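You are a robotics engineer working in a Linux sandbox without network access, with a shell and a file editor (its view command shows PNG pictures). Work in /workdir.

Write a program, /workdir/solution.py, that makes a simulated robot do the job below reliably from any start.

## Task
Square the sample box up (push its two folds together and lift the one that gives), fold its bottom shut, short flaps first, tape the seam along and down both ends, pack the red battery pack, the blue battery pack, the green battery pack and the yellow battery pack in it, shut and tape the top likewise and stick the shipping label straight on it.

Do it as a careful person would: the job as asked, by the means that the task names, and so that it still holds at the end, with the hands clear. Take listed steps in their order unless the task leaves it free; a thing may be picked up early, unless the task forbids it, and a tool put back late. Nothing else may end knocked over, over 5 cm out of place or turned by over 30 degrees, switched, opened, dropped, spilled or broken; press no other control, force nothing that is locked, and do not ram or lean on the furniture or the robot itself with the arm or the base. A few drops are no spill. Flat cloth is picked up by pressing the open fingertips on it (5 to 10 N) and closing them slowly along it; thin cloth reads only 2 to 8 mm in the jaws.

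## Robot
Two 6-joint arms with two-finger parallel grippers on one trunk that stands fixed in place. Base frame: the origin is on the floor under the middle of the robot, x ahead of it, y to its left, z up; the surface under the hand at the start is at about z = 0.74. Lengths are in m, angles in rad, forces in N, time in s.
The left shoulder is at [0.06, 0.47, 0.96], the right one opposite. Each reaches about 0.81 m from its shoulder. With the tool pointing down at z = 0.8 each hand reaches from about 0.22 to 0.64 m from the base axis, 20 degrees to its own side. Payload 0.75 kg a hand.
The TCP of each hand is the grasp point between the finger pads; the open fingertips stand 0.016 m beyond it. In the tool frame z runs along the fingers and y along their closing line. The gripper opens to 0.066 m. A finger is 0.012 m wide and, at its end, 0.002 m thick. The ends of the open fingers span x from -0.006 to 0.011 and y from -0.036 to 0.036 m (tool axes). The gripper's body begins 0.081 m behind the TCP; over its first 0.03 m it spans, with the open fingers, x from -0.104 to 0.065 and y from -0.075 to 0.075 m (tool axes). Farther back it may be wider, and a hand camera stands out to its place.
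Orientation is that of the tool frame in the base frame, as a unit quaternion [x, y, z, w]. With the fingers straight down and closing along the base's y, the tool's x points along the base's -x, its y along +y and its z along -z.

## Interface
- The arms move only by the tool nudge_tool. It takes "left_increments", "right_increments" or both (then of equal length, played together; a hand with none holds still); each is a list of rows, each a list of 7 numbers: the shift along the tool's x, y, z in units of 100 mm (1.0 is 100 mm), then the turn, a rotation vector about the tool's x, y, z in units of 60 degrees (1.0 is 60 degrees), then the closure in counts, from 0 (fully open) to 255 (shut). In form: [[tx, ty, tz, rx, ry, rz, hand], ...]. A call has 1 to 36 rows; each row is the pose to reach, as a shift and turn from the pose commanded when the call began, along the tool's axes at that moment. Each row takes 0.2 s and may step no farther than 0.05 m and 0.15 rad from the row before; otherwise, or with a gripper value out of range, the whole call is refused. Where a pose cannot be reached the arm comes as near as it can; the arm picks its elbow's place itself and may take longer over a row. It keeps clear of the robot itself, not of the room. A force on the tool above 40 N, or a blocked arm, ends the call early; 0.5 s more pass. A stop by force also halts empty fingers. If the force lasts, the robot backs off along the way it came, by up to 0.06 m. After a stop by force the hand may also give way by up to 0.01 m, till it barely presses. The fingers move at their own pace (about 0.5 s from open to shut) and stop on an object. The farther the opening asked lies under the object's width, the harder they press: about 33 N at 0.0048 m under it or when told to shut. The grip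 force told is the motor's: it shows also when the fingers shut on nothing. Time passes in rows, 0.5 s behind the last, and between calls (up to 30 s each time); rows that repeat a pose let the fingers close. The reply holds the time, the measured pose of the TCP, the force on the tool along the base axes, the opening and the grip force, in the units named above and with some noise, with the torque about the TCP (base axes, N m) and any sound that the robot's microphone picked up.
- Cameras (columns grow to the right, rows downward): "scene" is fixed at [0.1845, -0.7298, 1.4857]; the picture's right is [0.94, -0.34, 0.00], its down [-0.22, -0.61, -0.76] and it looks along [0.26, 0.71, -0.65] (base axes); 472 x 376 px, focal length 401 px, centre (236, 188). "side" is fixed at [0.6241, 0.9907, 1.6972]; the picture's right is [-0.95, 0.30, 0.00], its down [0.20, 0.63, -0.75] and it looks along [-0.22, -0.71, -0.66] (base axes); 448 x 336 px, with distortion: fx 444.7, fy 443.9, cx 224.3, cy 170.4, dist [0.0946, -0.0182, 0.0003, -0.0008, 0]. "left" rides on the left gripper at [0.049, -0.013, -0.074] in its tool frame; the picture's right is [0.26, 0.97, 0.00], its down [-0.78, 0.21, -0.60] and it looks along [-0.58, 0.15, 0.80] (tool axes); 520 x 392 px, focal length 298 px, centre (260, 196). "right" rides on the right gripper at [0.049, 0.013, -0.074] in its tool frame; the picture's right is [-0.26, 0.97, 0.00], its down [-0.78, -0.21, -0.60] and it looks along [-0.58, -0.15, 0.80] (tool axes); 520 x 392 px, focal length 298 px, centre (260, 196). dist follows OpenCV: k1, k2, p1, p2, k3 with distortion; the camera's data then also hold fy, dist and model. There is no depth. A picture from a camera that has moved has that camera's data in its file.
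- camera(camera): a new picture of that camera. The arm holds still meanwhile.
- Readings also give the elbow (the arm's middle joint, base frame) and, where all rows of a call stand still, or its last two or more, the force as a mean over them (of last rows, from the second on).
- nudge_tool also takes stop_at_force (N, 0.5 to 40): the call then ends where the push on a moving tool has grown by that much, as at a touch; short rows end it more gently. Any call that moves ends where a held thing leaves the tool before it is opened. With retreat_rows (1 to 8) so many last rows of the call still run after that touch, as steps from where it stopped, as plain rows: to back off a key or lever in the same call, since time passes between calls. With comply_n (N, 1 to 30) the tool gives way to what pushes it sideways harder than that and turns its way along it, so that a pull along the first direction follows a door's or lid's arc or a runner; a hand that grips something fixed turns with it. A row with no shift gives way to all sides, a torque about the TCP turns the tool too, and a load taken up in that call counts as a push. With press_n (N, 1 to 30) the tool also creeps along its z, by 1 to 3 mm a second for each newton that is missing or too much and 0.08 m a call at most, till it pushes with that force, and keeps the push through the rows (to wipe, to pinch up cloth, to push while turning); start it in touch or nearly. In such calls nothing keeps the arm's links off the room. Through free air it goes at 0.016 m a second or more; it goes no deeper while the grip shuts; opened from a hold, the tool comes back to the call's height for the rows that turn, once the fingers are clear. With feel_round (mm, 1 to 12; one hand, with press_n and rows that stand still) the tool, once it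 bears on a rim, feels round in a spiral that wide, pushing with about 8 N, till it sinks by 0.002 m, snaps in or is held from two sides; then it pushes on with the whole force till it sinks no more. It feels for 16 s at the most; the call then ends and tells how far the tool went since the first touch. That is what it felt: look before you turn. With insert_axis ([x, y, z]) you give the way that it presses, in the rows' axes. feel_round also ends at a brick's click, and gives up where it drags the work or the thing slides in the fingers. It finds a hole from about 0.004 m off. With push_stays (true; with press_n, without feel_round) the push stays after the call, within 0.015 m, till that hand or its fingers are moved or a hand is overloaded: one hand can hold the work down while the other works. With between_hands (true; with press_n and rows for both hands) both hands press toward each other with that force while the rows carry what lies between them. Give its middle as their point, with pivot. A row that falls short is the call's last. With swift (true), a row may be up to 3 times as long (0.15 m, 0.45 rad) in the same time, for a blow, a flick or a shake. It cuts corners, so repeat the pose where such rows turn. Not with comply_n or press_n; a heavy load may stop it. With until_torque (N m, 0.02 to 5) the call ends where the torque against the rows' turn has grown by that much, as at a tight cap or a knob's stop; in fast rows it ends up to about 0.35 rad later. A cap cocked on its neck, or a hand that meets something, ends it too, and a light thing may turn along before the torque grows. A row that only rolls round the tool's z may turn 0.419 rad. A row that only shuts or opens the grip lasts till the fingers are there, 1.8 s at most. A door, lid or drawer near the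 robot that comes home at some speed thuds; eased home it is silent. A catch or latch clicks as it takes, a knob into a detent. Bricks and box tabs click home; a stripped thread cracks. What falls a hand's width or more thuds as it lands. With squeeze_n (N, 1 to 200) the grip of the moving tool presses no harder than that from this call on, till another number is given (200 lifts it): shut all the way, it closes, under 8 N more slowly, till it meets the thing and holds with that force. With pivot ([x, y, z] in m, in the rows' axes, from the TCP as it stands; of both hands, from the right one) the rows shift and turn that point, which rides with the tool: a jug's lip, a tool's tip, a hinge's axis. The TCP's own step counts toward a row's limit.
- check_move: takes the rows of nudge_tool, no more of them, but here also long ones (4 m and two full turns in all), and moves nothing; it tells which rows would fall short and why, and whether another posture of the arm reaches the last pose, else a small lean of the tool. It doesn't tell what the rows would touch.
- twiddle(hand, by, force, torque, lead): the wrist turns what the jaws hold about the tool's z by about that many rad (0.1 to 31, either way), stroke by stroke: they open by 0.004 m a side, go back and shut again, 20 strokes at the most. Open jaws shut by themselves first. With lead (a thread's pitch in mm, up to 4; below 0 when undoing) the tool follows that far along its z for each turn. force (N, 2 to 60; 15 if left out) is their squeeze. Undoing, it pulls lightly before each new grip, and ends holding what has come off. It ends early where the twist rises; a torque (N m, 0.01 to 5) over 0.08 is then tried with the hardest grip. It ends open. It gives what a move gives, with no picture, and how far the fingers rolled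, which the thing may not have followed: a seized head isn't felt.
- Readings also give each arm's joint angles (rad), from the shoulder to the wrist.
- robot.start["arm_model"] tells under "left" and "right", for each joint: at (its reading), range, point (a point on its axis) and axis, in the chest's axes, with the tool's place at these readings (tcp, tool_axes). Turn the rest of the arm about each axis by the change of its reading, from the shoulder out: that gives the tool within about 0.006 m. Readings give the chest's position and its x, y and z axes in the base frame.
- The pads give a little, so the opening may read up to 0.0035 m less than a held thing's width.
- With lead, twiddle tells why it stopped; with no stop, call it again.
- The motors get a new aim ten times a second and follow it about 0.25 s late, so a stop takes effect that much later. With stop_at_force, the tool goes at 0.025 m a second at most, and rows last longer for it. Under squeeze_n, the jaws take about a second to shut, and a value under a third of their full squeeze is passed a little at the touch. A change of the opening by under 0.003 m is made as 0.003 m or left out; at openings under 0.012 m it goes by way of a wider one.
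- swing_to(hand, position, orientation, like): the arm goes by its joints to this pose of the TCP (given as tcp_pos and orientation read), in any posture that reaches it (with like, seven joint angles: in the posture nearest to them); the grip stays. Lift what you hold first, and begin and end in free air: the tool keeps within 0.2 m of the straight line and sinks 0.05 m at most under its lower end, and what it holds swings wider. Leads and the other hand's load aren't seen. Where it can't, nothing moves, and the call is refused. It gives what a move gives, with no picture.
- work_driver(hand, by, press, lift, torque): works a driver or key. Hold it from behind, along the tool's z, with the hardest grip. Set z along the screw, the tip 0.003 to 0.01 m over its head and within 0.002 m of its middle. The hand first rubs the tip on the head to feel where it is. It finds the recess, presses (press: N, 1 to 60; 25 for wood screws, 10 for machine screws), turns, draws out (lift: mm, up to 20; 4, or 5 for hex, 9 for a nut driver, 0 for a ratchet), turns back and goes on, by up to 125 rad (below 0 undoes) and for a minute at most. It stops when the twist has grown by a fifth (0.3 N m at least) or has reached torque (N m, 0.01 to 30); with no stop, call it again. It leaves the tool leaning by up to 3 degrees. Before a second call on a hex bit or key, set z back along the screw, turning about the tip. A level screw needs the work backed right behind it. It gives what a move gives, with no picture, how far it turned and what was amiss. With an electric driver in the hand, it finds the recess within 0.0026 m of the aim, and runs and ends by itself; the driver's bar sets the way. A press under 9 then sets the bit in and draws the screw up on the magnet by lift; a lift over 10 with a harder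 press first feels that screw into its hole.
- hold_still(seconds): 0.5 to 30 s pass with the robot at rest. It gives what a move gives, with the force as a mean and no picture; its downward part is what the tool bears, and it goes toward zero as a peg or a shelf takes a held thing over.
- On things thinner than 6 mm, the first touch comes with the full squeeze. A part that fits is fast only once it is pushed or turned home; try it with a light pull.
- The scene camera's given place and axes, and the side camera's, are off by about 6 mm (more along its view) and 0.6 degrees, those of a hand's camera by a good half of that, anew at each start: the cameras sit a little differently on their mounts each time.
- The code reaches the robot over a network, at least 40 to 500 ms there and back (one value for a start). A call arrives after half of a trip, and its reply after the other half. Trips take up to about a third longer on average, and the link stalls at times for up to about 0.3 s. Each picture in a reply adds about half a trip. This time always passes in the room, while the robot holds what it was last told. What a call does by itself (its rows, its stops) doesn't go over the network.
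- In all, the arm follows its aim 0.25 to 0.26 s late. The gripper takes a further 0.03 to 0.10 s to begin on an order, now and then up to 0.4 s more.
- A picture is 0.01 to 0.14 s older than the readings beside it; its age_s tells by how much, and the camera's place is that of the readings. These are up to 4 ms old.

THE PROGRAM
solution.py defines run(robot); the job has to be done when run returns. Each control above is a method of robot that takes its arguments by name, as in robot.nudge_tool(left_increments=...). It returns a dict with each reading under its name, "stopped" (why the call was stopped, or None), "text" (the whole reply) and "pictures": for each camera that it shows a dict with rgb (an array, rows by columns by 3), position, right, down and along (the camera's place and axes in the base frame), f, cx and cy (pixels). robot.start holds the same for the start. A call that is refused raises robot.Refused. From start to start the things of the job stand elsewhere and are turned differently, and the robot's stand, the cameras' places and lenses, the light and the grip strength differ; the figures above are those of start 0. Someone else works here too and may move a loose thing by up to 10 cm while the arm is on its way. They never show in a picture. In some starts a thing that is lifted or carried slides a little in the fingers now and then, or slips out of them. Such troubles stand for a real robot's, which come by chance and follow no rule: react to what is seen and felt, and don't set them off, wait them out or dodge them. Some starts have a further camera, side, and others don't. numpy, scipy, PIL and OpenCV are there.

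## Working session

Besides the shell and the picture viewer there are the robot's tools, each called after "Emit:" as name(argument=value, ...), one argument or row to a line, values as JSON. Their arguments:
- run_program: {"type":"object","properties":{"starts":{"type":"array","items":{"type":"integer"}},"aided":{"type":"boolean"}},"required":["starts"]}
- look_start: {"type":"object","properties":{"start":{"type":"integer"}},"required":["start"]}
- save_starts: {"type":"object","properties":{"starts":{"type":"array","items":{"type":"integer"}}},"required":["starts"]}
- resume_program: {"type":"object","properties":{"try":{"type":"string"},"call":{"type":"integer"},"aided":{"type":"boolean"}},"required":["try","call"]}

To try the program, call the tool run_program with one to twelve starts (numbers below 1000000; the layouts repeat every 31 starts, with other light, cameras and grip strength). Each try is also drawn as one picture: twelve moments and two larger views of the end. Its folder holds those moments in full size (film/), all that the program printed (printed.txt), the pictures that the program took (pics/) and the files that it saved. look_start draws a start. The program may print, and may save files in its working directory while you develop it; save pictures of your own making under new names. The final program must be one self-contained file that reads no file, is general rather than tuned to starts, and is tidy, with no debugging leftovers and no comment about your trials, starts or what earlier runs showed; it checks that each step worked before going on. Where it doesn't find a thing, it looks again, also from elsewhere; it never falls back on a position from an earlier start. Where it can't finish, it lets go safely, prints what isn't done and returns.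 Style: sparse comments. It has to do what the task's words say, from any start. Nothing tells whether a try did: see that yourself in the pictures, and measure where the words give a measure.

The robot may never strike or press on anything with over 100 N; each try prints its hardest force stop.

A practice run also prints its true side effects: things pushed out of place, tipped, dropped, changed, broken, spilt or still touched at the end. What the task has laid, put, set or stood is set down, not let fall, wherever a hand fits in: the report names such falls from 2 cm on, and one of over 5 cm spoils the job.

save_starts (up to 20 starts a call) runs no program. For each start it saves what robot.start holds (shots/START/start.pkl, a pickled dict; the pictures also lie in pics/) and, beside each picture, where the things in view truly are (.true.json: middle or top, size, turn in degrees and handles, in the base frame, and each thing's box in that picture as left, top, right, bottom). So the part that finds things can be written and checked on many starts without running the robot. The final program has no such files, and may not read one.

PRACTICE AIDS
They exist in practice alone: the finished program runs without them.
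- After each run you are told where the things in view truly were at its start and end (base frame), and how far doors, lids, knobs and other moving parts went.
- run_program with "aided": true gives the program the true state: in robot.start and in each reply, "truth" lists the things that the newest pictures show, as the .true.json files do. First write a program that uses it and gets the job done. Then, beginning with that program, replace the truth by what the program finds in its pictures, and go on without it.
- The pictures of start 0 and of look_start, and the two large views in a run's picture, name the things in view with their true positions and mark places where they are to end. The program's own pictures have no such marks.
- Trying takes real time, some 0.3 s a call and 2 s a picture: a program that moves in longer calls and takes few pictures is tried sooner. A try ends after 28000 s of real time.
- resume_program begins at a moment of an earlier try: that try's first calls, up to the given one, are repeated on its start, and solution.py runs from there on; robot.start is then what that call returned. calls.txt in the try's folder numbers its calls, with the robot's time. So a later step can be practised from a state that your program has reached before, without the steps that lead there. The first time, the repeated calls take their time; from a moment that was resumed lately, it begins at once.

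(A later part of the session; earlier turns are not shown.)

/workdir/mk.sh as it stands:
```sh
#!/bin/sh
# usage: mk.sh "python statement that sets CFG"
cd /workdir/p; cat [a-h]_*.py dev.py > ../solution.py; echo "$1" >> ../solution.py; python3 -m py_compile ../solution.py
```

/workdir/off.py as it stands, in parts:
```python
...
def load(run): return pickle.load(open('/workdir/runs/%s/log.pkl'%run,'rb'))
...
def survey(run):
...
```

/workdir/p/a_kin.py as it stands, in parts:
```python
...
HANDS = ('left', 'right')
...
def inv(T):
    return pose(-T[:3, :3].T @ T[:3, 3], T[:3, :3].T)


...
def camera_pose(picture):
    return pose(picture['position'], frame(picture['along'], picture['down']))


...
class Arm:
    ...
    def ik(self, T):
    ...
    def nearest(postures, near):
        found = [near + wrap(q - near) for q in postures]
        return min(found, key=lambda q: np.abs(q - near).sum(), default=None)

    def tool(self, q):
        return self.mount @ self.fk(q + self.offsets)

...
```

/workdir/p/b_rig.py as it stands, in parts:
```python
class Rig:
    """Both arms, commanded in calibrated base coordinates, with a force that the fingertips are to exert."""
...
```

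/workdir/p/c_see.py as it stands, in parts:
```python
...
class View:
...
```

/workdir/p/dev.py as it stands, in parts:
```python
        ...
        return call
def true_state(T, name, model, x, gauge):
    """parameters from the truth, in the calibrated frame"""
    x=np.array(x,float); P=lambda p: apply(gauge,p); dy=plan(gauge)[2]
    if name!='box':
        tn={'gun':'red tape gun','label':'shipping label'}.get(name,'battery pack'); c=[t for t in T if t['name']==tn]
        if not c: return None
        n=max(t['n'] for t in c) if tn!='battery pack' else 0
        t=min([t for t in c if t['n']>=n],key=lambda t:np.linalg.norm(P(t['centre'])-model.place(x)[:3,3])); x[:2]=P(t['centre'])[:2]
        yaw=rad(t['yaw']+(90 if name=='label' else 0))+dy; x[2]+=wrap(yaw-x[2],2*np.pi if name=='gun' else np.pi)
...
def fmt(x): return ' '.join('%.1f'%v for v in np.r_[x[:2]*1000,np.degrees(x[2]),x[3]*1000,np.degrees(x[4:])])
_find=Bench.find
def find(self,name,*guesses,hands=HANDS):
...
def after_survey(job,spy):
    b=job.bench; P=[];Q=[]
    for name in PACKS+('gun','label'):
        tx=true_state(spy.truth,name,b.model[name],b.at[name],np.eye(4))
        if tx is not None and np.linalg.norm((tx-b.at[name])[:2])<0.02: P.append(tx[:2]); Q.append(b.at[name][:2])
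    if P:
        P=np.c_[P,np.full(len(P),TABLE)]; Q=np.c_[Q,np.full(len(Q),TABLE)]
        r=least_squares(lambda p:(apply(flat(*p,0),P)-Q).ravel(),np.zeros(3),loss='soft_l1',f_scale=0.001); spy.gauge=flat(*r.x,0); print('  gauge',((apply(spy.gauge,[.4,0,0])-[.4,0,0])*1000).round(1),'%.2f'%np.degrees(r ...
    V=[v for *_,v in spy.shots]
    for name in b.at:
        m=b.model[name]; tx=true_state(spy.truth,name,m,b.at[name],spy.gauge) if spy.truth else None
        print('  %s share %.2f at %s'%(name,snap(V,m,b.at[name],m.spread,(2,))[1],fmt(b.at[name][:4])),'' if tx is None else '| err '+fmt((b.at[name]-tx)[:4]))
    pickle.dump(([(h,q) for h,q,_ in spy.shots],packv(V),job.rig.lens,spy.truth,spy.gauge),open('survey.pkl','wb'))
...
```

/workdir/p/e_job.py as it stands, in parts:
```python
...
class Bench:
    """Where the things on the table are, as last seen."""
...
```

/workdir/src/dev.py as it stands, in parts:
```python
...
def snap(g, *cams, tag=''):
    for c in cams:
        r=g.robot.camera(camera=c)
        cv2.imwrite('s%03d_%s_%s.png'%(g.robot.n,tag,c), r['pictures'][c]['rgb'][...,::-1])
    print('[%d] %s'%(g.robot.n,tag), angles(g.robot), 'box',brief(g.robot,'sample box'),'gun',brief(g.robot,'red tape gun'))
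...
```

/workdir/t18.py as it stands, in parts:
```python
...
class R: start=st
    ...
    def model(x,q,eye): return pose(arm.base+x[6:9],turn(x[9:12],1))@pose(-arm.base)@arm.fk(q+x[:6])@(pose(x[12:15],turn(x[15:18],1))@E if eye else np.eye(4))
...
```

```bash
cd /workdir; sed -n 441,870p p/e_job.py
```

```text
            rig.settle(*HANDS)
            rig.follow({'left': [stop(-0.005, 0), (stop(-0.005, 0), -4 * Z)], 'right': [prod(edge + s * 0.006)] * 2}, step=0.004)
            rig.settle('right')
            c, edge = c - s * 0.004, edge - s * 0.004
            S = stop(-0.001, 0)
            rig.follow({'left': [(S, -4 * Z), (S, 12 * s - 4 * Z)], 'right': [prod(edge), (prod(edge), -15 * s)]}, step=0.004)
            for angle, force in ((6, 15), (12, 14), (25, 8)):
                rig.follow({'left': (S, (force - 3) * s - 4 * Z), 'right': pushed(angle, force)}, step=0.004)
            rig.follow({'left': [(S, -4 * Z)] * 4, 'right': [pushed(angle, 4) for angle in (40, 55, 70, 80)]}, step=0.01)
            rig.follow({'right': [(roof(82), -2 * s), (roof(82), -s - 5 * Z)]}, step=0.005)
            rig.follow({'left': [stop(-0.002, 0.002), stop(-0.05, 0.05), stop(-0.13, 0.2)]})
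        else:
            rig.park('left')
            angle = 90 - np.degrees(x[4])
            rig.enter('right', [[roof(angle, 0.06), roof(140)]], OPEN, skip=['box'])
            rig.follow({'right': [roof(angle), (roof(angle), -5 * Z)]}, step=0.008)
        for angle, force in ((95, 5), (110, 3), (125, 1), (140, 0)):
            rig.follow({'right': [(roof(angle - 7), -force * Z - s), (roof(angle), -force * Z)]}, step=0.01)
        rig.follow({'right': [roof(125, 0.002), roof(110, 0.005), roof(100, 0.015), roof(100, 0.08)]}, step=0.008)
        guesses = [(Carton('side'), np.r_[c[:2], x[2], np.zeros(6)]),
                   (FlatCarton(), np.r_[(c + s * Carton.WIDE)[:2], x[2], FlatCarton.REST])]
        if self.find_box(*guesses) or abs(bench.at['box'][4]) > rad(8):
            raise Trouble('the box is not square')

    def move_box(self, model, goal, angle, hold=np.zeros(3)):
        """Takes the box between both hands, tips it away from the robot by the angle and sets it down at the goal."""
        rig, bench = self.rig, self.bench
        B, G = bench.place('box'), model.place(goal)
        lengthwise = abs(B[1, 0]) > 0.7
        n = unit((B[:3, 0] if lengthwise else B[:3, 1]) * [1, 1, 0])
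        n, half = n * np.sign(n[1]), HALF_LENGTH if lengthwise else HALF_WIDTH
        c = B[:3, 3] + B[:3, :3] @ hold
        spin = wrap(goal[2] - np.arctan2(n[1], n[0]), np.pi / 2)
        end = G[:3, 3] + turn(Z, spin) @ turn(n, angle) @ (c - B[:3, 3])

        def motion(p, t):
            return pose(p, turn(Z, spin * t) @ turn(n, angle * t)) @ pose(-c)

        high = TABLE + 0.172
        motions = [motion([0.355, c[1] + (end[1] - c[1]) * t, high], t) for t in np.linspace(0, 1, 7)] if angle else \
            [motion(c + (end - c) * t + 0.003 * Z, t) for t in np.linspace(0, 1, 5)]
        motions = [motion(c + 0.012 * Z * bool(angle), 0), *motions, motion(end + (0.012 if angle else 0.003) * Z, 1)]
        down, d = motion(end, 1), lean(np.cross(n, Z), 60 if angle else 20)
        holds, paths = {}, {}
        for h, k in SIDE.items():
            holds[h] = []
            for slant, flip in product((25, 33, 40), (1, -1)):
                z = d * np.sin(rad(slant)) - k * n * np.cos(rad(slant))
                point = np.array([0.009 if frame(z, flip * np.cross(d, n))[:, 0] @ n * k < 0 else -0.003, 0, 0.016])
                holds[h].append((tip(c + k * n * half, z, flip * np.cross(d, n), point), point))
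            paths[h] = [[shift(T, k * n * 0.04 + Z * 0.1), T, *[M @ T for M in motions], down @ T] for T, _ in holds[h]]
        taken, T = self.both(paths, OPEN), {}
        for h in HANDS:
            T[h], rig.arm[h].point = holds[h][taken[h]]

        def squeezed(M):
            return {h: (M @ T[h], -7 * k * M[:3, :3] @ n) for h, k in SIDE.items()}

        rig.follow({h: shift(T[h], k * n * 0.012) for h, k in SIDE.items()})
        rig.settle(*HANDS, near=0.002)
        rig.follow({h: [T[h], squeezed(np.eye(4))[h]] for h in HANDS}, step=0.005)
        rig.follow({h: [squeezed(M)[h] for M in motions] for h in HANDS}, step=0.012, swing=0.07)
        n = down[:3, :3] @ n
        for h in HANDS:
            rig.steer(h, n)
        rig.follow(squeezed(down), step=0.004, rest=1)
        rig.follow({h: [shift(down @ T[h], k * n * y + Z * z) for y, z in ((0, 0), (0.015, 0), (0.05, 0.1))]
                    for h, k in SIDE.items()}, step=0.012)
        for h in HANDS:
            rig.arm[h].point = TIP
        if self.find_box((model, goal), *[(bench.model['box'], bench.at['box'])] * bool(angle)):
            raise Trouble('the box did not turn')

    def stand_up(self):
        self.move_box(Carton('upright'), np.r_[FOLD_STATION, np.zeros(6)], np.pi / 2)

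    def lay_on_end(self):
        self.move_box(Carton('end', 90), np.r_[0.35, self.at('box')[1], 0, np.zeros(6)], np.pi / 2, -0.015 * Z)

    def set_upright(self):
        self.move_box(Carton('upright', 90), np.r_[self.station(), np.zeros(6)], np.pi / 2, -0.015 * Z)

    def station(self):
        """The place for packing, shifted if the tape gun would come near the label feeder."""
        spots = PACK_STATION + np.outer(np.arange(-4, 5) * 0.01, Y)
        heads = np.array([apply(flat(*x), dots((0.02, 0.035), 0.01) + X * (HALF_LENGTH + 0.035)) for x in spots])
        room = self.bench.room(heads, ('box', 'gun') + PACKS).min(1)
        return spots[np.argmin(np.abs(spots - PACK_STATION)[:, 1] + 3 * np.maximum(0, 0.012 - room))]

    def turn_box(self):
        """Turns the standing box by one long flap until its seam runs toward the robot."""
        rig, h = self.rig, 'right'
        for _ in range(3):
            top, a, b = self.rim()
            here = self.at('box')
            goal = np.r_[TAPE_STATION[:2], here[2] + wrap(TAPE_STATION[2] - here[2] - 0.7, np.pi) + 0.7]
            if (np.abs(here - goal) < [0.012, 0.015, 0.06]).all():
                return
            side = b * np.sign(b @ [-1, -1, 0])
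            angle = rad(self.flaps()[0 if side @ b > 0 else 1])
            T = tip(top + side * (0.0768 - 0.05 * np.sin(angle)) + Z * 0.05, -Z, -side)
            way = [up(flat(*x), 0.002) @ inv(flat(*here)) @ T for x in np.linspace(here, goal, 9)]
            rig.park('left')
            rig.enter(h, [[up(T, 0.06), T, *way]], 110, skip=['box'])
            rig.follow({h: up(T, 0.035)})
            rig.settle(h)
            rig.follow({h: T}, step=0.01)
            rig.jaws(h, SHUT)
            rig.follow({h: way}, step=0.008, swing=0.06)
            rig.settle(h, tries=1)
            rig.jaws(h, 110)
            rig.follow({h: up(way[-1], 0.06)})
            model, x = self.expect()
            self.find_box((model, np.r_[TAPE_STATION, x[3:] if abs(goal[2]) < 1.6 else x[[3, 4, 6, 5, 8, 7]]]))
        raise Trouble('the box does not turn')

    def fold_short_flaps(self):
        """Both are bent far in, so that they stay down."""
        rig = self.rig
        top, a, b = self.rim()
        top, ends = top - Z * (Carton.RIM - Carton.LOW_RIM), {'left': a, 'right': -a}

        def press(h, angle):
            e, radius = ends[h], np.interp(angle, [60, 130], [0.055, 0.042])
            n = e * np.cos(rad(angle)) + Z * np.sin(rad(angle))
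            z = lean(-e, np.interp(angle, [95, 145], [20, 4]))
            if e[0] > 0.7:
                z = a * np.tan(rad(np.interp(angle, [0, 90, 130], [8, 0, -3]))) - Z
                z = z - b * np.tan(rad(np.interp(angle, [0, 60, 130], [32, 24, 14])))
            p = top + e * 0.1118 + (Z * np.cos(rad(angle)) - e * np.sin(rad(angle))) * radius + n * 0.003
            return tip(p, z, a), -n * 0.16 / radius

        first = max(0, self.flaps()[2:].min() - 10)
        self.both({h: [[shift(press(h, first)[0], e * 0.018 + Z * (0.03 + first / 1500)), press(h, 90)[0], press(h, 152)[0]]]
                   for h, e in ends.items()}, SHUT)
        rig.follow({h: shift(press(h, first)[0], e * 0.014) for h, e in ends.items()})
        rig.settle(*HANDS, near=0.002)
        rig.follow({h: [press(h, angle) for angle in np.linspace(first, 90, 7)] for h in HANDS}, step=0.008)
        for h in HANDS:
            rig.steer(h, Z)
        rig.follow({h: [press(h, angle) for angle in np.linspace(100, 152, 6)] for h in HANDS}, step=0.008, rest=2)
        rig.follow({h: [press(h, 125)[0], press(h, 100)[0], shift(press(h, 90)[0], Z * 0.1 + k * Y * 0.04)]
                    for h, k in SIDE.items()}, step=0.01)
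        self.find_box(self.expect(short=90))
        if self.flaps()[2:].min() < 70:
            raise Trouble('a short flap stands up again')

    def on_long_flap(self, h, angle, outer, slant):
        """The tool pose with the fingertips on the outer or inner face of a long flap, and the way to push."""
        top, a, b = self.rim()
        e = SIDE[h] * b
        n = (e * np.cos(rad(angle)) + Z * np.sin(rad(angle))) * (1 if outer else -1)
        p = top + e * 0.0768 + (Z * np.cos(rad(angle)) - e * np.sin(rad(angle))) * 0.055 + n * (0.002 if outer else 0.004)
        return tip(p, lean(-e, slant), b), -n

    def fold_long_flaps(self):
        rig, first = self.rig, self.flaps()[:2].min()

        def press(h, angle, force=None):
            T, way = self.on_long_flap(h, angle, True, np.interp(angle, [-45, 0, 60], [55, 35, 30]))
            return T, way * (5 * np.clip((angle - first) / 60 + 0.1, 0, 1) if force is None else force)

        def off(h, y, z):
            return shift(press(h, first)[0], SIDE[h] * self.rim()[2] * y + Z * z)

        self.both({h: [[off(h, 0.05, 0.04), press(h, first)[0], press(h, 90)[0]]] for h in HANDS}, SHUT)
        rig.follow({h: [off(h, 0.04, 0), shift(press(h, first)[0], -0.008 * press(h, first, 1)[1])] for h in HANDS})
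        rig.settle(*HANDS, near=0.002)
        rig.follow({h: [press(h, angle) for angle in np.linspace(first, 80, 13)] + [press(h, 90), press(h, 90, 11)]
                    for h in HANDS}, step=0.008, rest=1)
        rig.follow({h: [press(h, angle)[0] for angle in (85, 65, 45)] + [shift(press(h, 45)[0], Z * 0.06 + k * Y * 0.1)]
                    for h, k in SIDE.items()}, step=0.012)
        self.find_box(self.expect(long=50, short=90))
        if self.flaps()[:2].min() < 38:
            raise Trouble('a long flap stands up again')

    def spread_long_flaps(self):
        rig = self.rig

        def press(h, angle):
            T, way = self.on_long_flap(h, angle, False, np.interp(angle, [-60, 0], [35, 20]))
            return T, way * 4 * np.clip(-angle / 50, 0, 1)

        def inside(h, z):
            return shift(press(h, 0)[0], Z * z - SIDE[h] * self.rim()[2] * 0.012)

        self.both({h: [[inside(h, 0.05), inside(h, 0), press(h, -85)[0]]] for h in HANDS}, SHUT)
        rig.settle(*HANDS, near=0.002)
        rig.follow({h: [inside(h, 0)] + [press(h, angle) for angle in np.linspace(0, -85, 9)] for h in HANDS},
                   step=0.008, rest=1)
        rig.follow({h: [press(h, -60)[0], press(h, -38)[0], up(press(h, -25)[0], 0.07)] for h in HANDS}, step=0.012)
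        self.find_box(self.expect(long=-40))
        if self.flaps()[:2].max() > -25:
            raise Trouble('the long flaps are not spread')

    # ------------------------------------------------------------ tape

    def gun_grip(self):
        """The posture for gripping the gun's handle; the hand may lie a little askew to spare its wrist."""
        arm, G, found = self.rig.arm['right'], self.bench.place('gun'), []
        for tilt, yaw, roll in product((27, 23, 31, 20, 34), (0, 2, -2, 4, -4), (0, 2.5, -2.5)):
            L = tip(HeldGun.PINCH, lean(X, tilt), -Y)
            for q in arm.postures(G @ about(L[:3, 3], turn(Z, rad(yaw)) @ turn(X, rad(roll))) @ L):
                merit = min(arm.margin(q), 0.3) + min(abs(q[4]), 0.12) - 0.3 * (q[3] + q[5] > -1.5)
                found.append((merit - 0.008 * abs(tilt - 27) - 0.015 * abs(yaw) - 0.03 * abs(roll), q, inv(L)))
        if not found:
            raise Trouble('the tape gun is out of reach')
        return max(found, key=lambda e: e[0])[1:]

    def take_gun(self):
        rig, bench, h = self.rig, self.bench, 'right'
        arm = rig.arm[h]
        for _ in range(3):
            bench.find('gun', hands=[h])
            q, H = self.gun_grip()
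            back = -arm.tool(q)[:3, 2]
            rig.go(h, arm.moved(q, back * 0.06 + Z * 0.06), OPEN)
            rig.sweep(h, arm.moved(q, back * 0.045))
            rig.settle(h)
            if bench.unmoved('gun', h):
                break
            rig.sweep(h, arm.moved(q, back * 0.06 + Z * 0.06))
        else:
            raise Trouble('the tape gun is not where it was seen')
        rig.sweep(h, q, grip=60, step=0.008)
        rig.settle(h)
        rig.jaws(h, SHUT)
        self.gun_rest, self.holding[h] = q, self.return_gun
        self.hold_gun(H)
        rig.blocks['gun'] = []
        rig.sweep(h, arm.moved(q, Z * 0.04), step=0.008)
        rig.sweep(h, arm.moved(q, Z * 0.14), step=0.015)

    def hold_gun(self, H):
        arm = self.rig.arm['right']
        if not 0.016 < self.rig.width['right'] < 0.028:
            raise Trouble('the tape gun is not in the fingers')
        self.gun = H
        arm.carry(np.c_[apply(H, Gun.BALLS[:, :3]), Gun.BALLS[:, 3]], 4.0, apply(H, [0.02, 0, 0.025]))
        arm.point = apply(H, Gun.ROLLER)

    def measure_gun(self):
        view = self.rig.shoot('right')[0]
        view.place = self.rig.arm['right'].eye
        model = HeldGun(self.gun)
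        x, share = snap([view], model, np.zeros(6), model.spread, (25, 15, 8, 5, 3))
        self.hold_gun(model.place(x))

    def return_gun(self):
        rig, h = self.rig, 'right'
        arm, q = rig.arm[h], self.gun_rest
        self.holding.pop(h, None)
        if rig.width[h] > 0.012:
            rig.go(h, arm.moved(q, Z * 0.14), step=0.025)
            rig.sweep(h, arm.moved(q, Z * 0.015), step=0.015)
            rig.settle(h)
            rig.sweep(h, arm.moved(q, Z * 0.001), step=0.004)
        arm.carry()
        arm.point = TIP
        rig.jaws(h, 60)
        rig.sweep(h, arm.moved(rig.goal[h], 0.06 * (Z - rig.aim(h)[:3, 2])), step=0.02)
        self.bench.note('gun', self.bench.model['gun'], self.bench.at['gun'])

    def tape(self):
        """One strip: up the far end, along the seam while the left hand holds the flaps, and down the near end."""
        rig, h, radius, force = self.rig, 'right', 0.012, 6
        top, a, b = self.rim()
        top, W = top + Z * Carton.BOARD / 2, HALF_LENGTH + radius

        def roll(d, z, pitch, along=0.0, down=0.0):
            R = turn(b, rad(pitch)) @ np.column_stack([a, Z, -b])
            return pose(top + a * d + Z * z - R @ Gun.ROLLER, R) @ inv(self.gun), a * along - Z * down

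        def run(*stations, step=0.004, rest=0, pressing=None):
            rig.follow({h: [roll(*station) for station in stations]}, step=step, swing=0.06, rest=rest)
            if pressing is None:
                rig.settle(h, tries=2, near=0.0015)
            else:
                rig.steer(h, pressing)

        def astride(z):
            return tip(top - a * 0.015 + Z * z, lean(a, 40), b, [-0.003, 0, 0.016])

        def beside(k, y, z):
            return tip(top + b * y + Z * z, lean(-b, 40), k * a)

        rig.park('left')
        self.take_gun()
        start = shift(roll(0.14, 0.07, 65)[0], -b * 0.14)
        postures = [q for q in rig.arm[h].postures(start) if q[4] < 0]
        if not postures:
            raise Trouble('the seam is out of reach')
        rig.go(h, postures[0], step=0.025)
        self.measure_gun()
        rig.enter('left', [[astride(0.07), astride(0)]], OPEN, skip=['box'])
        rig.settle('left', near=0.002)
        rig.follow({'left': [astride(0.045), (astride(0.015), -6 * Z)]}, step=0.008)
        rig.steer('left', Z)
        rig.follow({'left': [(astride(0), -10 * Z), (astride(0), -15 * Z)]}, step=0.006)
        run((0.14, 0.07, 80), (W + 0.008, 0.03, 82), step=0.02)
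        run((W + 0.007, -0.036, 82), step=0.008)
        run((W, -0.036, 82), (W, -0.036, 82, -force), rest=2, pressing=a)
        for z in (-0.022, -0.008):
            run((W, z, 82, -force, -1), step=0.003, pressing=a)
        run((W, -0.006, 82), (W, radius + 0.002, 82))
        run((W - 0.017, radius + 0.003, 82))
        run((W - 0.017, radius, 82), (W - 0.017, radius, 82, 0, force), rest=1, pressing=Z)
        for d in (0.085, 0.055):
            run((d, radius, 82, -1, force), step=0.005, pressing=Z)
        rig.follow({'left': [astride(0.005), shift(astride(0.04), -a * 0.02)]}, step=0.01)
        k, q, _ = rig.choose('left', [[beside(k, 0.09, 0.04), beside(k, 0.056, 0)] for k in (1, -1)], skip=['box', h])
        k = (1, -1)[k]
        rig.sweep('left', q, grip=OPEN)
        rig.follow({'left': beside(k, 0.056, 0.02)})
        rig.settle('left', tries=1, near=0.002)
        rig.follow({'left': [beside(k, 0.056, 0.002), (beside(k, 0.056, 0.002), -12 * Z)]}, step=0.006)
        for d, pitch in ((0.04, 55), (0.01, 30), (-0.03, 30), (-0.07, 32), (-0.108, 35)):
            run((d, radius, pitch, -1, force), step=0.006, pressing=Z)
        run((-0.11, radius, 35), (-W - 0.003, radius, 35), (-W - 0.003, -0.008, 35))
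        run((-W, -0.008, 35), (-W, -0.008, 35, force), rest=1, pressing=a)
        for z in (-0.026, -0.045):
            run((-W, z, 35, force, 1), pressing=a)
        rig.follow({h: [roll(-W, -0.045, 35), roll(-W - 0.008, -0.041, 35), roll(-W - 0.012, 0.085, 35)]}, step=0.01)
        rig.follow({'left': [beside(k, 0.056, 0.01), beside(k, 0.17, 0.1)]})
        self.bench.note('box', *self.expect(long=90))
        self.return_gun()
        self.find_box()
        if self.flaps()[:2].min() < 80:
            raise Trouble('the tape does not hold the flaps')

    # ------------------------------------------------------------ label

    def label_paths(self, box):
        """Ways to draw the label off its feeder and lay it on the box, left of the seam or right of it."""
        L, options = self.bench.place('label'), []
        top = flat(*box, self.rim()[0][2] + Carton.BOARD / 2) @ pose(0.008 * X)
        for h, k in product(HANDS, (1, -1)):
            A = L @ tip([-0.048, 0, 0], lean(X, 65), k * Z)
            draw = [shift(A, Z * z - L[:3, 0] * d) for d, z in ((0.04, 0.06), (0.03, 0), (0, 0), (0.015, 0.01), (0.04, 0.03),
                                                                (0.08, 0.05), (0.12, 0.11))]
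            lay = [top @ tip([d, SIDE[h] * 0.03, z], lean(X, 63), k * Z)
                   for d, z in ((-0.031, 0.1), (-0.031, 0.065), (-0.039, 0.045), (-0.045, 0.02), (-0.048, 0.007))]
            options.append((h, draw + lay[:1], 0, lay, top @ pose(SIDE[h] * 0.03 * Y)))
        return options

    def make_way_for_label(self):
        bench = self.bench
        bench.find('label', hands=[self.nearer(bench.place('label')[:3, 3])])
        model, x = self.expect()
        for dy in (0, -0.04, 0.04, -0.08, 0.08, -0.12, 0.12, -0.16, -0.2, -0.24):
            goal = np.r_[x[:2] + [0, dy], x[2:]]
            points = apply(flat(*goal[:3]), dots((HALF_LENGTH, HALF_WIDTH + 0.015)))
            if dy and min(bench.bareness(points[points[:, 0] > 0.3]).min(), bench.room(points, ('box',) + PACKS).min()) < 0.005:
                continue
            bench.note('box', model, goal)
            option, _ = self.easiest(self.label_paths(goal[:3]), ['label'])
            bench.note('box', model, x)
            if option and self.rig.room(option[0], self.rig.arm[option[0]].postures(option[1][2]), TABLE,
                                        skip=('label', 'box', *HANDS)).max() > -1:
                return dy and self.move_box(model, goal, 0)
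        raise Trouble('the label is out of reach')

    def stick_label(self):
        rig, bench = self.rig, self.bench
        option, q = self.easiest(self.label_paths(self.at('box')), ['label'])
        if not option:
            raise Trouble('the label is out of reach')
        h, draw, _, lay, goal = option
        other = OTHER[h]
        rig.park(other)
        rig.go(h, q, 175)
        rig.follow({h: draw[1]})
        rig.settle(h)
        rig.follow({h: draw[2]}, step=0.008)
        rig.settle(h)
        rig.jaws(h, SHUT)
        rig.follow({h: draw[3:]}, step=0.008)
        rig.settle(h)
        rig.follow({h: lay[1:]}, step=0.005)
        rig.settle(h, tries=1)

        def dab(k, slant, d, y, z):
            return goal @ tip([d, y, z], lean(SIDE[h] * Y, slant), k * X)

        ways = list(product((1, -1), (15, 30, 45)))
        way = ways[rig.enter(other, [[dab(*way, 0.035, 0, 0.06), dab(*way, 0.04, 0, 0), dab(*way, -0.045, 0, 0)] for way in ways],
                             SHUT, [slant / 30 for _, slant in ways], ['box', h])]

        def press(d, y):
            rig.follow({other: [dab(*way, d, y, 0.012), dab(*way, d, y, 0), (dab(*way, d, y, 0), -7 * Z)]}, step=0.008, rest=1)

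        def lift(d, y):
            rig.follow({other: [dab(*way, d, y, 0), dab(*way, d, y, 0.012)]})

        press(0.04, 0)
        lift(0.04, 0)
        press(0, 0)
        rig.jaws(h, 215)
        rig.follow({h: [shift(lay[-1], goal[:3, 0] * d + Z * z) for d, z in ((-0.012, 0), (-0.022, 0.008), (-0.03, 0.06))]},
                   step=0.005)
        lift(0, 0)
        rig.park(h)
        for d, y in ((-0.025, 0), (-0.046, 0), (-0.046, 0.025), (-0.046, -0.025), (0.045, -0.025), (0.045, 0.025)):
            press(d, y)
            lift(d, y)
        rig.follow({other: dab(*way, 0.035, 0, 0.07)})
        rig.blocks['feeder'] = rig.blocks['label']
        bench.find('label', (Label(goal[2, 3] - TABLE), np.r_[plan(goal), 0]), hands=[h])
        if abs(wrap(self.at('label')[2] - plan(goal)[2], np.pi)) > rad(10):
            print('the label is not straight')

    def steps(self):
        def closing(end):
            return [('fold the short %s flaps' % end, self.fold_short_flaps),
                    *[('turn the box for taping', self.turn_box)] * (end == 'bottom'),
                    ('fold the long %s flaps' % end, self.fold_long_flaps), ('tape the ' + end, self.tape)]

        return [('find the things', self.bench.survey), ('clear the place for the box', self.tidy, self.in_the_way),
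                ('bring the box to its place', self.bring_box), ('fetch the far packs', self.tidy, self.far_off),
                ('square the box up', self.square), ('stand the box bottom up', self.stand_up), *closing('bottom'),
                ('tip the box on its end', self.lay_on_end), ('set the box upright', self.set_upright),
                ('spread the top flaps', self.spread_long_flaps),
                *[('pack the %s battery pack' % name, self.pack, name) for name in PACKS], *closing('top'),
                ('make way for the label', self.make_way_for_label), ('stick the label on', self.stick_label)]
```

```bash
cd /workdir; cat dry.py; cat dryall.sh; cat off.py; cat ed.py; cat tools.py; cat lay.py; ls runs | tail -20
```

```text
exec(open('off.py').read()); exec(open('lay.py').read().split("if __name__")[0])
import traceback,faulthandler
class Bot:
    Refused=Exception
    def __init__(s): s.start=pickle.load(open('shots/0/start.pkl','rb'))
def play(self,tracks,grips=None,pushes=None,**o):
    f=sys._getframe(1); where=[]
    while f and f.f_code.co_name not in ('<module>','attempt','dry'): where.append('%s:%d'%(f.f_code.co_name,f.f_lineno)); f=f.f_back
    for h,tr in tracks.items():
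        tr=np.array(tr); j=np.abs(np.diff(np.vstack([self.goal[h],tr]),axis=0)).max()
        self.goal[h]=self.q[h]=self.sent[h]=tr[-1]; self.grip[h]=(grips or {}).get(h,self.grip[h])
        self.width[h]=max(0.066*(1-self.grip[h]/255),{'carry':0.0504,'take_gun':0.022,'tape':0.022,'return_gun':0.022}.get(where[-1].split(':')[0],0.0504 if any(w.startswith('carry') for w in where) else 0) if (h=='right' or 'tape' not in where[-1]) else 0)
        if pushes: self.push[h]=pushes[h][-1]
        if j>0.45: NOTE.append((where[::-1][:2],h,'jump %.2f'%j))
        if self.arm[h].margin(tr)<0.03: NOTE.append((where[::-1][:2],h,'margin %.2f'%self.arm[h].margin(tr)))
    for h,tr in tracks.items():
        c,r=self.arm[h].balls(np.array(tr),self.width[h],False)
        for name,bl in self.blocks.items():
            d=min([(outside(b,c)-r).min() for b in bl],default=1)
            if d<-0.002 and name!='box' and not(name=='gun' and 'gun' in ' '.join(where)): NOTE.append((where[::-1][:2],h,'%s %.3f'%(name,d)))
        c,r=self.arm[h].balls(np.array(tr),self.width[h]); o,s=self.arm[OTHER[h]].balls(np.array(tracks.get(OTHER[h],[self.goal[OTHER[h]]])),self.width[OTHER[h]])
        d=(np.linalg.norm(c[:,:,None]-o[:,None],axis=-1)-r[:,None]-s).min()
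        if d<0.003: NOTE.append((where[::-1][:2],h,'other arm %.3f'%d))
    self.rows+=len(tr)+3
Rig.play=play; Rig.shoot=lambda s,h:(None,s.goal[h]); Rig.rows=0
def find(self,name,*g,hands=HANDS):
    m,x=(g or [(self.model[name],self.at[name])])[0]; self.note(name,m,x); self.watch(m,np.array(x,float),hands,0); return 0
Bench.find=find; Bench.unmoved=lambda *a:True; Job.measure_gun=lambda s:None
def survey(self):
    T=layout(S); g=lambda n:[t for t in T if t['name']==n]
    fs=sorted(glob.glob('runs/*_start*/survey.pkl')); fs=[f for f in fs if int(f.split('start')[1].split('/')[0])%31==S and os.path.exists(f.replace('survey','ck01'))]
    if fs:
        b=U(open(fs[-1].replace('survey','ck01'),'rb')).load()[0].bench; self.bare=b.bare
        for n in b.at: self.note(n,b.model[n],b.at[n])
    else:
        t=(g('sample box') or [dict(centre=[0.42,-0.25],yaw=-90)])[0]; a=rad(t['yaw']); c=np.array(t['centre'][:2])+0.075*np.array([np.cos(a),np.sin(a)])
        self.note('box',FlatCarton(),np.r_[c,a,FlatCarton.REST]); self.note('gun',Gun(),[0.44,min(-0.45,c[1]-0.29),rad(S%7*6-18),0])
        t=g('shipping label')[0]; self.note('label',Label(),[*t['centre'][:2],rad(t['yaw']+90),0]); ly=t['centre'][1]
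        for n,t in zip(np.random.default_rng(S).permutation(PACKS),g('battery pack')): self.note(str(n),Pack(str(n)),[*t['centre'][:2],rad(t['yaw']),0])
        cb=(g('clipboard') or [dict(centre=[0.5,ly+0.27])])[0]['centre']; G=ground_map(TABLE,0.005)
        bare=(G[...,0]>cb[0]-0.28)&(G[...,1]<cb[1]+0.1)&(outside((flat(cb[0],cb[1],0),(0.115,0.08,1)),G)>0)&(G[...,0]<0.66)
        self.bare=cv2.distanceTransform(bare.astype(np.uint8),cv2.DIST_L2,5)*0.005
    self.rig.floor=0.79
    for h in HANDS: self.rig.park(h)
class U(pickle.Unpickler):
    def persistent_load(self,name): return globals()[name]
Bench.survey=survey
for S in map(int,sys.argv[1:]):
    faulthandler.dump_traceback_later(150,exit=True); job=Job(Bot()); t0=time.time(); print('#### layout',S)
    for k,(text,action,*args) in enumerate(job.steps()):
        NOTE=[]; t1=time.time()
        try: action(*args); err=None
        except Exception as e: err=traceback.format_exc(limit=-3) if not isinstance(e,Trouble) else str(e)+' '+str([(f.name,f.lineno) for f in traceback.extract_tb(e.__traceback__)[1:4]])
        N={}
        for w,h,s in NOTE: N.setdefault((w[0],h,s.split()[0]),s)
        if N or err or time.time()-t1>25: print(k,text,'%.0fs'%(time.time()-t1),[(a[0],a[1][0],b) for a,b in N.items()],err or '')
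        if k==3: print('  packs',[(n[0],*job.at(n)[:2].round(2).tolist(),round(np.degrees(job.at(n)[2])),int(job.bench.model[n].height/0.02)) for n in PACKS])
        if err: break
    print('  %.0f s cpu, %.0f s robot, box'%(time.time()-t0,job.rig.rows*0.2),job.at('box').round(3))
(timeout 560 python3 -u dry.py ${1:-0 1 2 3 4 5 6 7 8 9 10 11 12 13 14 15} > v/d1.txt 2>&1 & timeout 560 python3 -u dry.py ${2:-16 17 18 19 20 21 22 23 24 25 26 27 28 29 30} > v/d2.txt 2>&1; wait); cat v/d1.txt v/d2.txt | grep -v "packs \[\|s cpu" | cut -c1-200 | tr '\n' '~' | sed 's/~#### layout/ #/g' | tr '~' '\n' | head -60
import pickle,sys,glob,time,os
for f in sorted(glob.glob('/workdir/p/[a-h]_*.py')): exec(compile(open(f).read(),f,'exec'))
np.set_printoptions(suppress=True,linewidth=200,precision=4)
def load(run): return pickle.load(open('/workdir/runs/%s/log.pkl'%run,'rb'))
def campose(p):
    u,_,vt=np.linalg.svd(np.column_stack([p['right'],p['down'],p['along']])); return pose(p['position'],u@vt)
def tcp(r,h): return pose(r[h+'_tcp_pos'],Rot.from_quat(r[h+'_orientation']).as_matrix())
def draw(view,pts,scale=1,col=(0,255,0),im=None):
    im=cv2.resize(view.rgb[...,::-1],None,fx=scale,fy=scale,interpolation=cv2.INTER_CUBIC) if im is None else im
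    for u in (view.project(pts)+0.5)*scale-0.5:
        if np.abs(u).max()<5000: cv2.circle(im,tuple((u*16).astype(int)),10,col,-1,cv2.LINE_AA,4)
    return im
def grid(ims,cols,name='v/a.png'):
    h=max(i.shape[0] for i in ims); w=max(i.shape[1] for i in ims); ims=[np.pad(i,((0,h-i.shape[0]),(0,w-i.shape[1]),(0,0))) for i in ims]
    ims+=[ims[0]*0]*(-len(ims)%cols); cv2.imwrite('/workdir/'+name,np.vstack([np.hstack(ims[i:i+cols]) for i in range(0,len(ims),cols)]))
def survey(run):
    st,L=load(run); arms={h:Arm(h) for h in HANDS}
    for h in HANDS: arms[h].eye=inv(tcp(st,h))@campose(st['pictures'][h])
    shots=[(e['args']['camera'],e['q'][e['args']['camera']],View(e['reply']['pictures'][e['args']['camera']],None)) for e in L if e['call']=='camera' and e['args']['camera'] in HANDS][:22]
    Q=[arms[h].nearest(arms[h].ik(campose(e['reply']['pictures'][h])@inv(arms[h].eye)),e['q'][h]) for e in L if e['call']=='camera' for h in [e['args']['camera']] if h in HANDS][:22]
    if os.environ.get('V'): print([np.abs(np.degrees(a-s[1])).max().round(2) for a,s in zip(Q,shots)],[e['reply']['pictures'][e['args']['camera']]['age_s'] for e in L if e['call']=='camera'][:8],L[4]['reply']['pictures'] if 0 else '')
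    shots=[(h,q,v) for (h,_,v),q in zip(shots,Q)]
    T={}
    for e in L:
        if e['call']=='camera':
            for t in e['reply'].get('truth') or []: T[(t['name'],*np.round(t.get('centre',t.get('top')),2)[:2])]=t
    return arms,shots,list(T.values())
def sub(f,a,b):
    f='/workdir/p/'+f; s=open(f).read(); assert s.count(a)==1,(f,s.count(a),a); open(f,'w').write(s.replace(a,b))
def cut(f,a,b,new):
    f='/workdir/p/'+f; s=open(f).read(); i=s.index(a); j=s.index(b,i+1) if b else len(s); open(f,'w').write(s[:i]+new+s[j:])
import sys, cv2, numpy as np
def montage(paths, out, cols=3, scale=1.0, labels=None):
    ims=[cv2.imread(p) if isinstance(p,str) else p for p in paths]
    ims=[cv2.resize(i,None,fx=scale,fy=scale,interpolation=cv2.INTER_CUBIC if scale>1 else cv2.INTER_AREA) for i in ims]
    h=max(i.shape[0] for i in ims); w=max(i.shape[1] for i in ims)
    rows=(len(ims)+cols-1)//cols
    M=np.zeros((rows*h,cols*w,3),np.uint8)
    for k,i in enumerate(ims):
        i=i.copy()
        l=labels[k] if labels else (paths[k].split('/')[-1] if isinstance(paths[k],str) else str(k))
        cv2.putText(i,l,(3,14),cv2.FONT_HERSHEY_SIMPLEX,0.45,(0,255,255),1)
        M[k//cols*h:k//cols*h+i.shape[0],k%cols*w:k%cols*w+i.shape[1]]=i
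    cv2.imwrite(out,M)
if __name__=='__main__':
    montage(sys.argv[4:],sys.argv[1],int(sys.argv[2]),float(sys.argv[3]))
import json,glob,numpy as np,cv2
def layout(s):
    T={}
    for f in sorted(glob.glob('shots/%d/pics/*.true.json'%s)):
        d=json.load(open(f)); d=d if isinstance(d,list) else d.get('things',d)
        for t in d:
            c=t.get('centre',t.get('top')); T[(t['name'],round(c[0],2),round(c[1],2))]=t
    return list(T.values())
def rect(t):
    c=np.array(t.get('centre',t.get('top')))[:2]; a=np.radians(t.get('yaw',0)); s=np.array(t['size'][:2])/2
    R=np.array([[np.cos(a),-np.sin(a)],[np.sin(a),np.cos(a)]]); return c+(np.array([[1,1],[1,-1],[-1,-1],[-1,1]])*s)@R.T
if __name__=='__main__':
    im=np.full((560,1100,3),255,np.uint8); px=lambda p: np.c_[(0.55-p[:,1])*800,(0.85-p[:,0])*800].round().astype(np.int32)
    col={'label feeder':(0,0,0),'shipping label':(255,0,255),'red tape gun':(0,0,255),'clipboard':(0,150,0),'battery pack':(255,160,100),'spare tape roll':(0,160,255)}
    names=set()
    for s in range(31):
        for t in layout(s):
            names.add(t['name'])
            if 'size' in t and not t['name'].startswith('sample box'): cv2.polylines(im,[px(rect(t))],True,col.get(t['name'],(170,170,170)),1)
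            if t['name']=='label feeder' and t['centre'][1]<0.12: print(s,t['centre'],t['yaw'],end='; ')
    for x in np.arange(0.2,0.85,0.1): cv2.putText(im,'%.1f'%x,(0,int((0.85-x)*800)+4),0,0.4,(0,0,0))
    for y in np.arange(-0.8,0.55,0.1): cv2.putText(im,'%.1f'%y,(int((0.55-y)*800)-12,555),0,0.4,(0,0,0))
    for c,k in (((0.39,-0.11),(0,200,200)),((0.37,-0.015),(200,200,0))): cv2.polylines(im,[px(rect(dict(centre=c,yaw=14,size=(0.227,0.157))))],True,k,2)
    cv2.imwrite('v/a.png',im); print(sorted(n for n in names if not n.startswith('sample')))
027_start0
028_start0
029_start0
030_start0
031_start0
032_start0
033_start0
034_start0
035_start0
036_start0
037_start0
038_start0
039_start0
040_start0
041_start0
042_start0
043_start0
043_start11
043_start12
043_start23
```

View /workdir/start0/pics/000_scene.png

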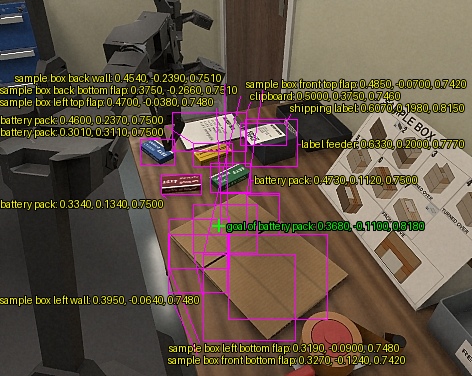

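```bash
cd /workdir; cat > t27.py <<'EOF'
exec(open('off.py').read())
src=open('p/dev.py').read(); exec(src[src.index('def true_state'):src.index('_find=Bench')])
for run in sys.argv[1:]:
    st,L=load(run)
    class Bot:
        start=st
    rig=Rig(Bot()); b=Bench(rig); shots=[]; T=[]
    for e in L:
        if e['call']=='camera' and e['args']['camera'] in HANDS:
            h=e['args']['camera']; p=e['reply']['pictures'][h]; arm=rig.arm[h]
            q=arm.nearest(arm.ik(camera_pose(p)@inv(rig.lens[h])),e['q'][h]); shots.append((h,q,View(p,arm.tool(q)@arm.eye)))
            T+=[dict(t,n=0) for t in e['reply'].get('truth') or []]
    shots=shots[:22]; b.scan=lambda: shots
    t0=time.time(); b.survey(); print(run,'%.0fs'%(time.time()-t0))
    V=[v for *_,v in shots]
    for name in b.at:
        m=b.model[name]; tx=true_state(T,name,m,b.at[name],np.eye(4))
        print('  %s share %.2f at %s'%(name,snap(V,m,b.at[name],m.spread,(2,))[1],fmt(b.at[name][:4])),'' if tx is None else '| err '+fmt((b.at[name]-tx)[:4]))
    cv2.imwrite('v/bare_%s.png'%run,np.clip(b.bare*4000,0,255).astype(np.uint8)[::-1,::-1])
EOF
(python3 t27.py 043_start0 043_start11 > v/o1.txt 2>&1 & python3 t27.py 043_start12 043_start23 > v/o2.txt 2>&1; wait); cat v/o1.txt v/o2.txt
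```

```text
043_start0 61s
  box share 0.51 at 430.5 -169.7 -71.1 0.7 | err 0.4 -1.5 0.1 0.7
  gun share 0.80 at 439.3 -451.7 6.3 -0.2 | err -0.7 -1.7 0.3 -0.2
  label share 0.78 at 606.5 196.7 4.9 0.1 | err -0.5 -1.3 -0.1 -0.2
  red share 0.93 at 333.6 132.8 -12.7 -0.5 | err -0.4 -1.2 0.3 -0.5
  blue share 0.94 at 301.3 310.1 -66.9 0.3 | err 0.3 -0.9 0.1 0.3
  green share 0.94 at 472.9 111.8 17.8 -0.4 | err -0.1 -0.2 -0.2 -0.4
  yellow share 0.87 at 460.1 236.2 10.2 0.0 | err 0.1 -0.8 0.2 0.0
043_start11 58s
  box share 0.55 at 310.2 -230.3 -92.9 0.7 | err -0.5 -1.3 0.2 0.8
  gun share 0.74 at 439.2 -531.5 -6.7 -0.3 | err 1.2 -2.5 0.3 -0.3
  label share 0.74 at 559.5 129.1 20.5 0.1 | err -2.5 -0.9 0.5 -0.2
  red share 0.90 at 322.7 71.9 22.1 -0.3 | err -1.3 -1.1 0.1 -0.3
  blue share 0.87 at 317.0 191.1 9.9 0.2 | err -2.0 -0.9 -0.1 0.2
  green share 0.82 at 439.6 85.4 -77.2 -0.3 | err -1.4 -0.6 -0.2 -0.3
  yellow share 0.74 at 569.8 -13.2 52.1 0.1 | err -1.2 -0.2 0.1 0.1
043_start12 58s
  box share 0.48 at 438.4 -375.4 -65.2 0.3 | err -1.3 -1.0 0.2 0.3
  gun share 0.70 at 413.0 -662.3 7.7 -0.7 | err -1.0 -0.3 1.7 -0.7
  label share 0.62 at 626.9 -97.0 -4.2 -0.4 | err -4.1 -0.0 -0.2 -0.7
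  red share 0.87 at 332.2 -41.5 8.4 -0.6 | err -2.8 -0.5 0.4 -0.6
  blue share 0.82 at 327.2 109.7 81.7 0.4 | err -3.8 -0.3 0.7 0.4
  green share 0.81 at 503.8 -106.2 -5.5 -1.1 | err -2.2 0.8 0.5 -1.1
  yellow share 0.82 at 511.4 -3.5 -32.7 0.5 | err -2.6 -0.5 0.3 0.5
043_start23 55s
  box share 0.48 at 419.4 -293.3 -84.3 1.7 | err 0.3 4.3 0.6 1.7
  gun share 0.78 at 462.8 -571.7 19.2 -0.3 | err 2.8 3.3 1.2 -0.3
  label share 0.62 at 573.4 -82.8 22.6 -0.0 | err -1.6 7.2 0.6 -0.3
  red share 0.88 at 334.1 -37.3 -31.7 -0.2 | err -1.9 4.7 0.3 -0.2
  blue share 0.91 at 322.3 81.5 17.3 0.0 | err -2.7 5.5 0.3 0.0
  green share 0.82 at 467.8 -19.1 84.9 -0.4 | err -2.2 5.9 -0.1 -0.4
  yellow share 0.86 at 487.4 93.2 -5.7 0.1 | err -2.6 6.2 0.3 0.1
```

```bash
cd /workdir; ./mk.sh "CFG.update(stop=99)"
```

```text
(no output)
```

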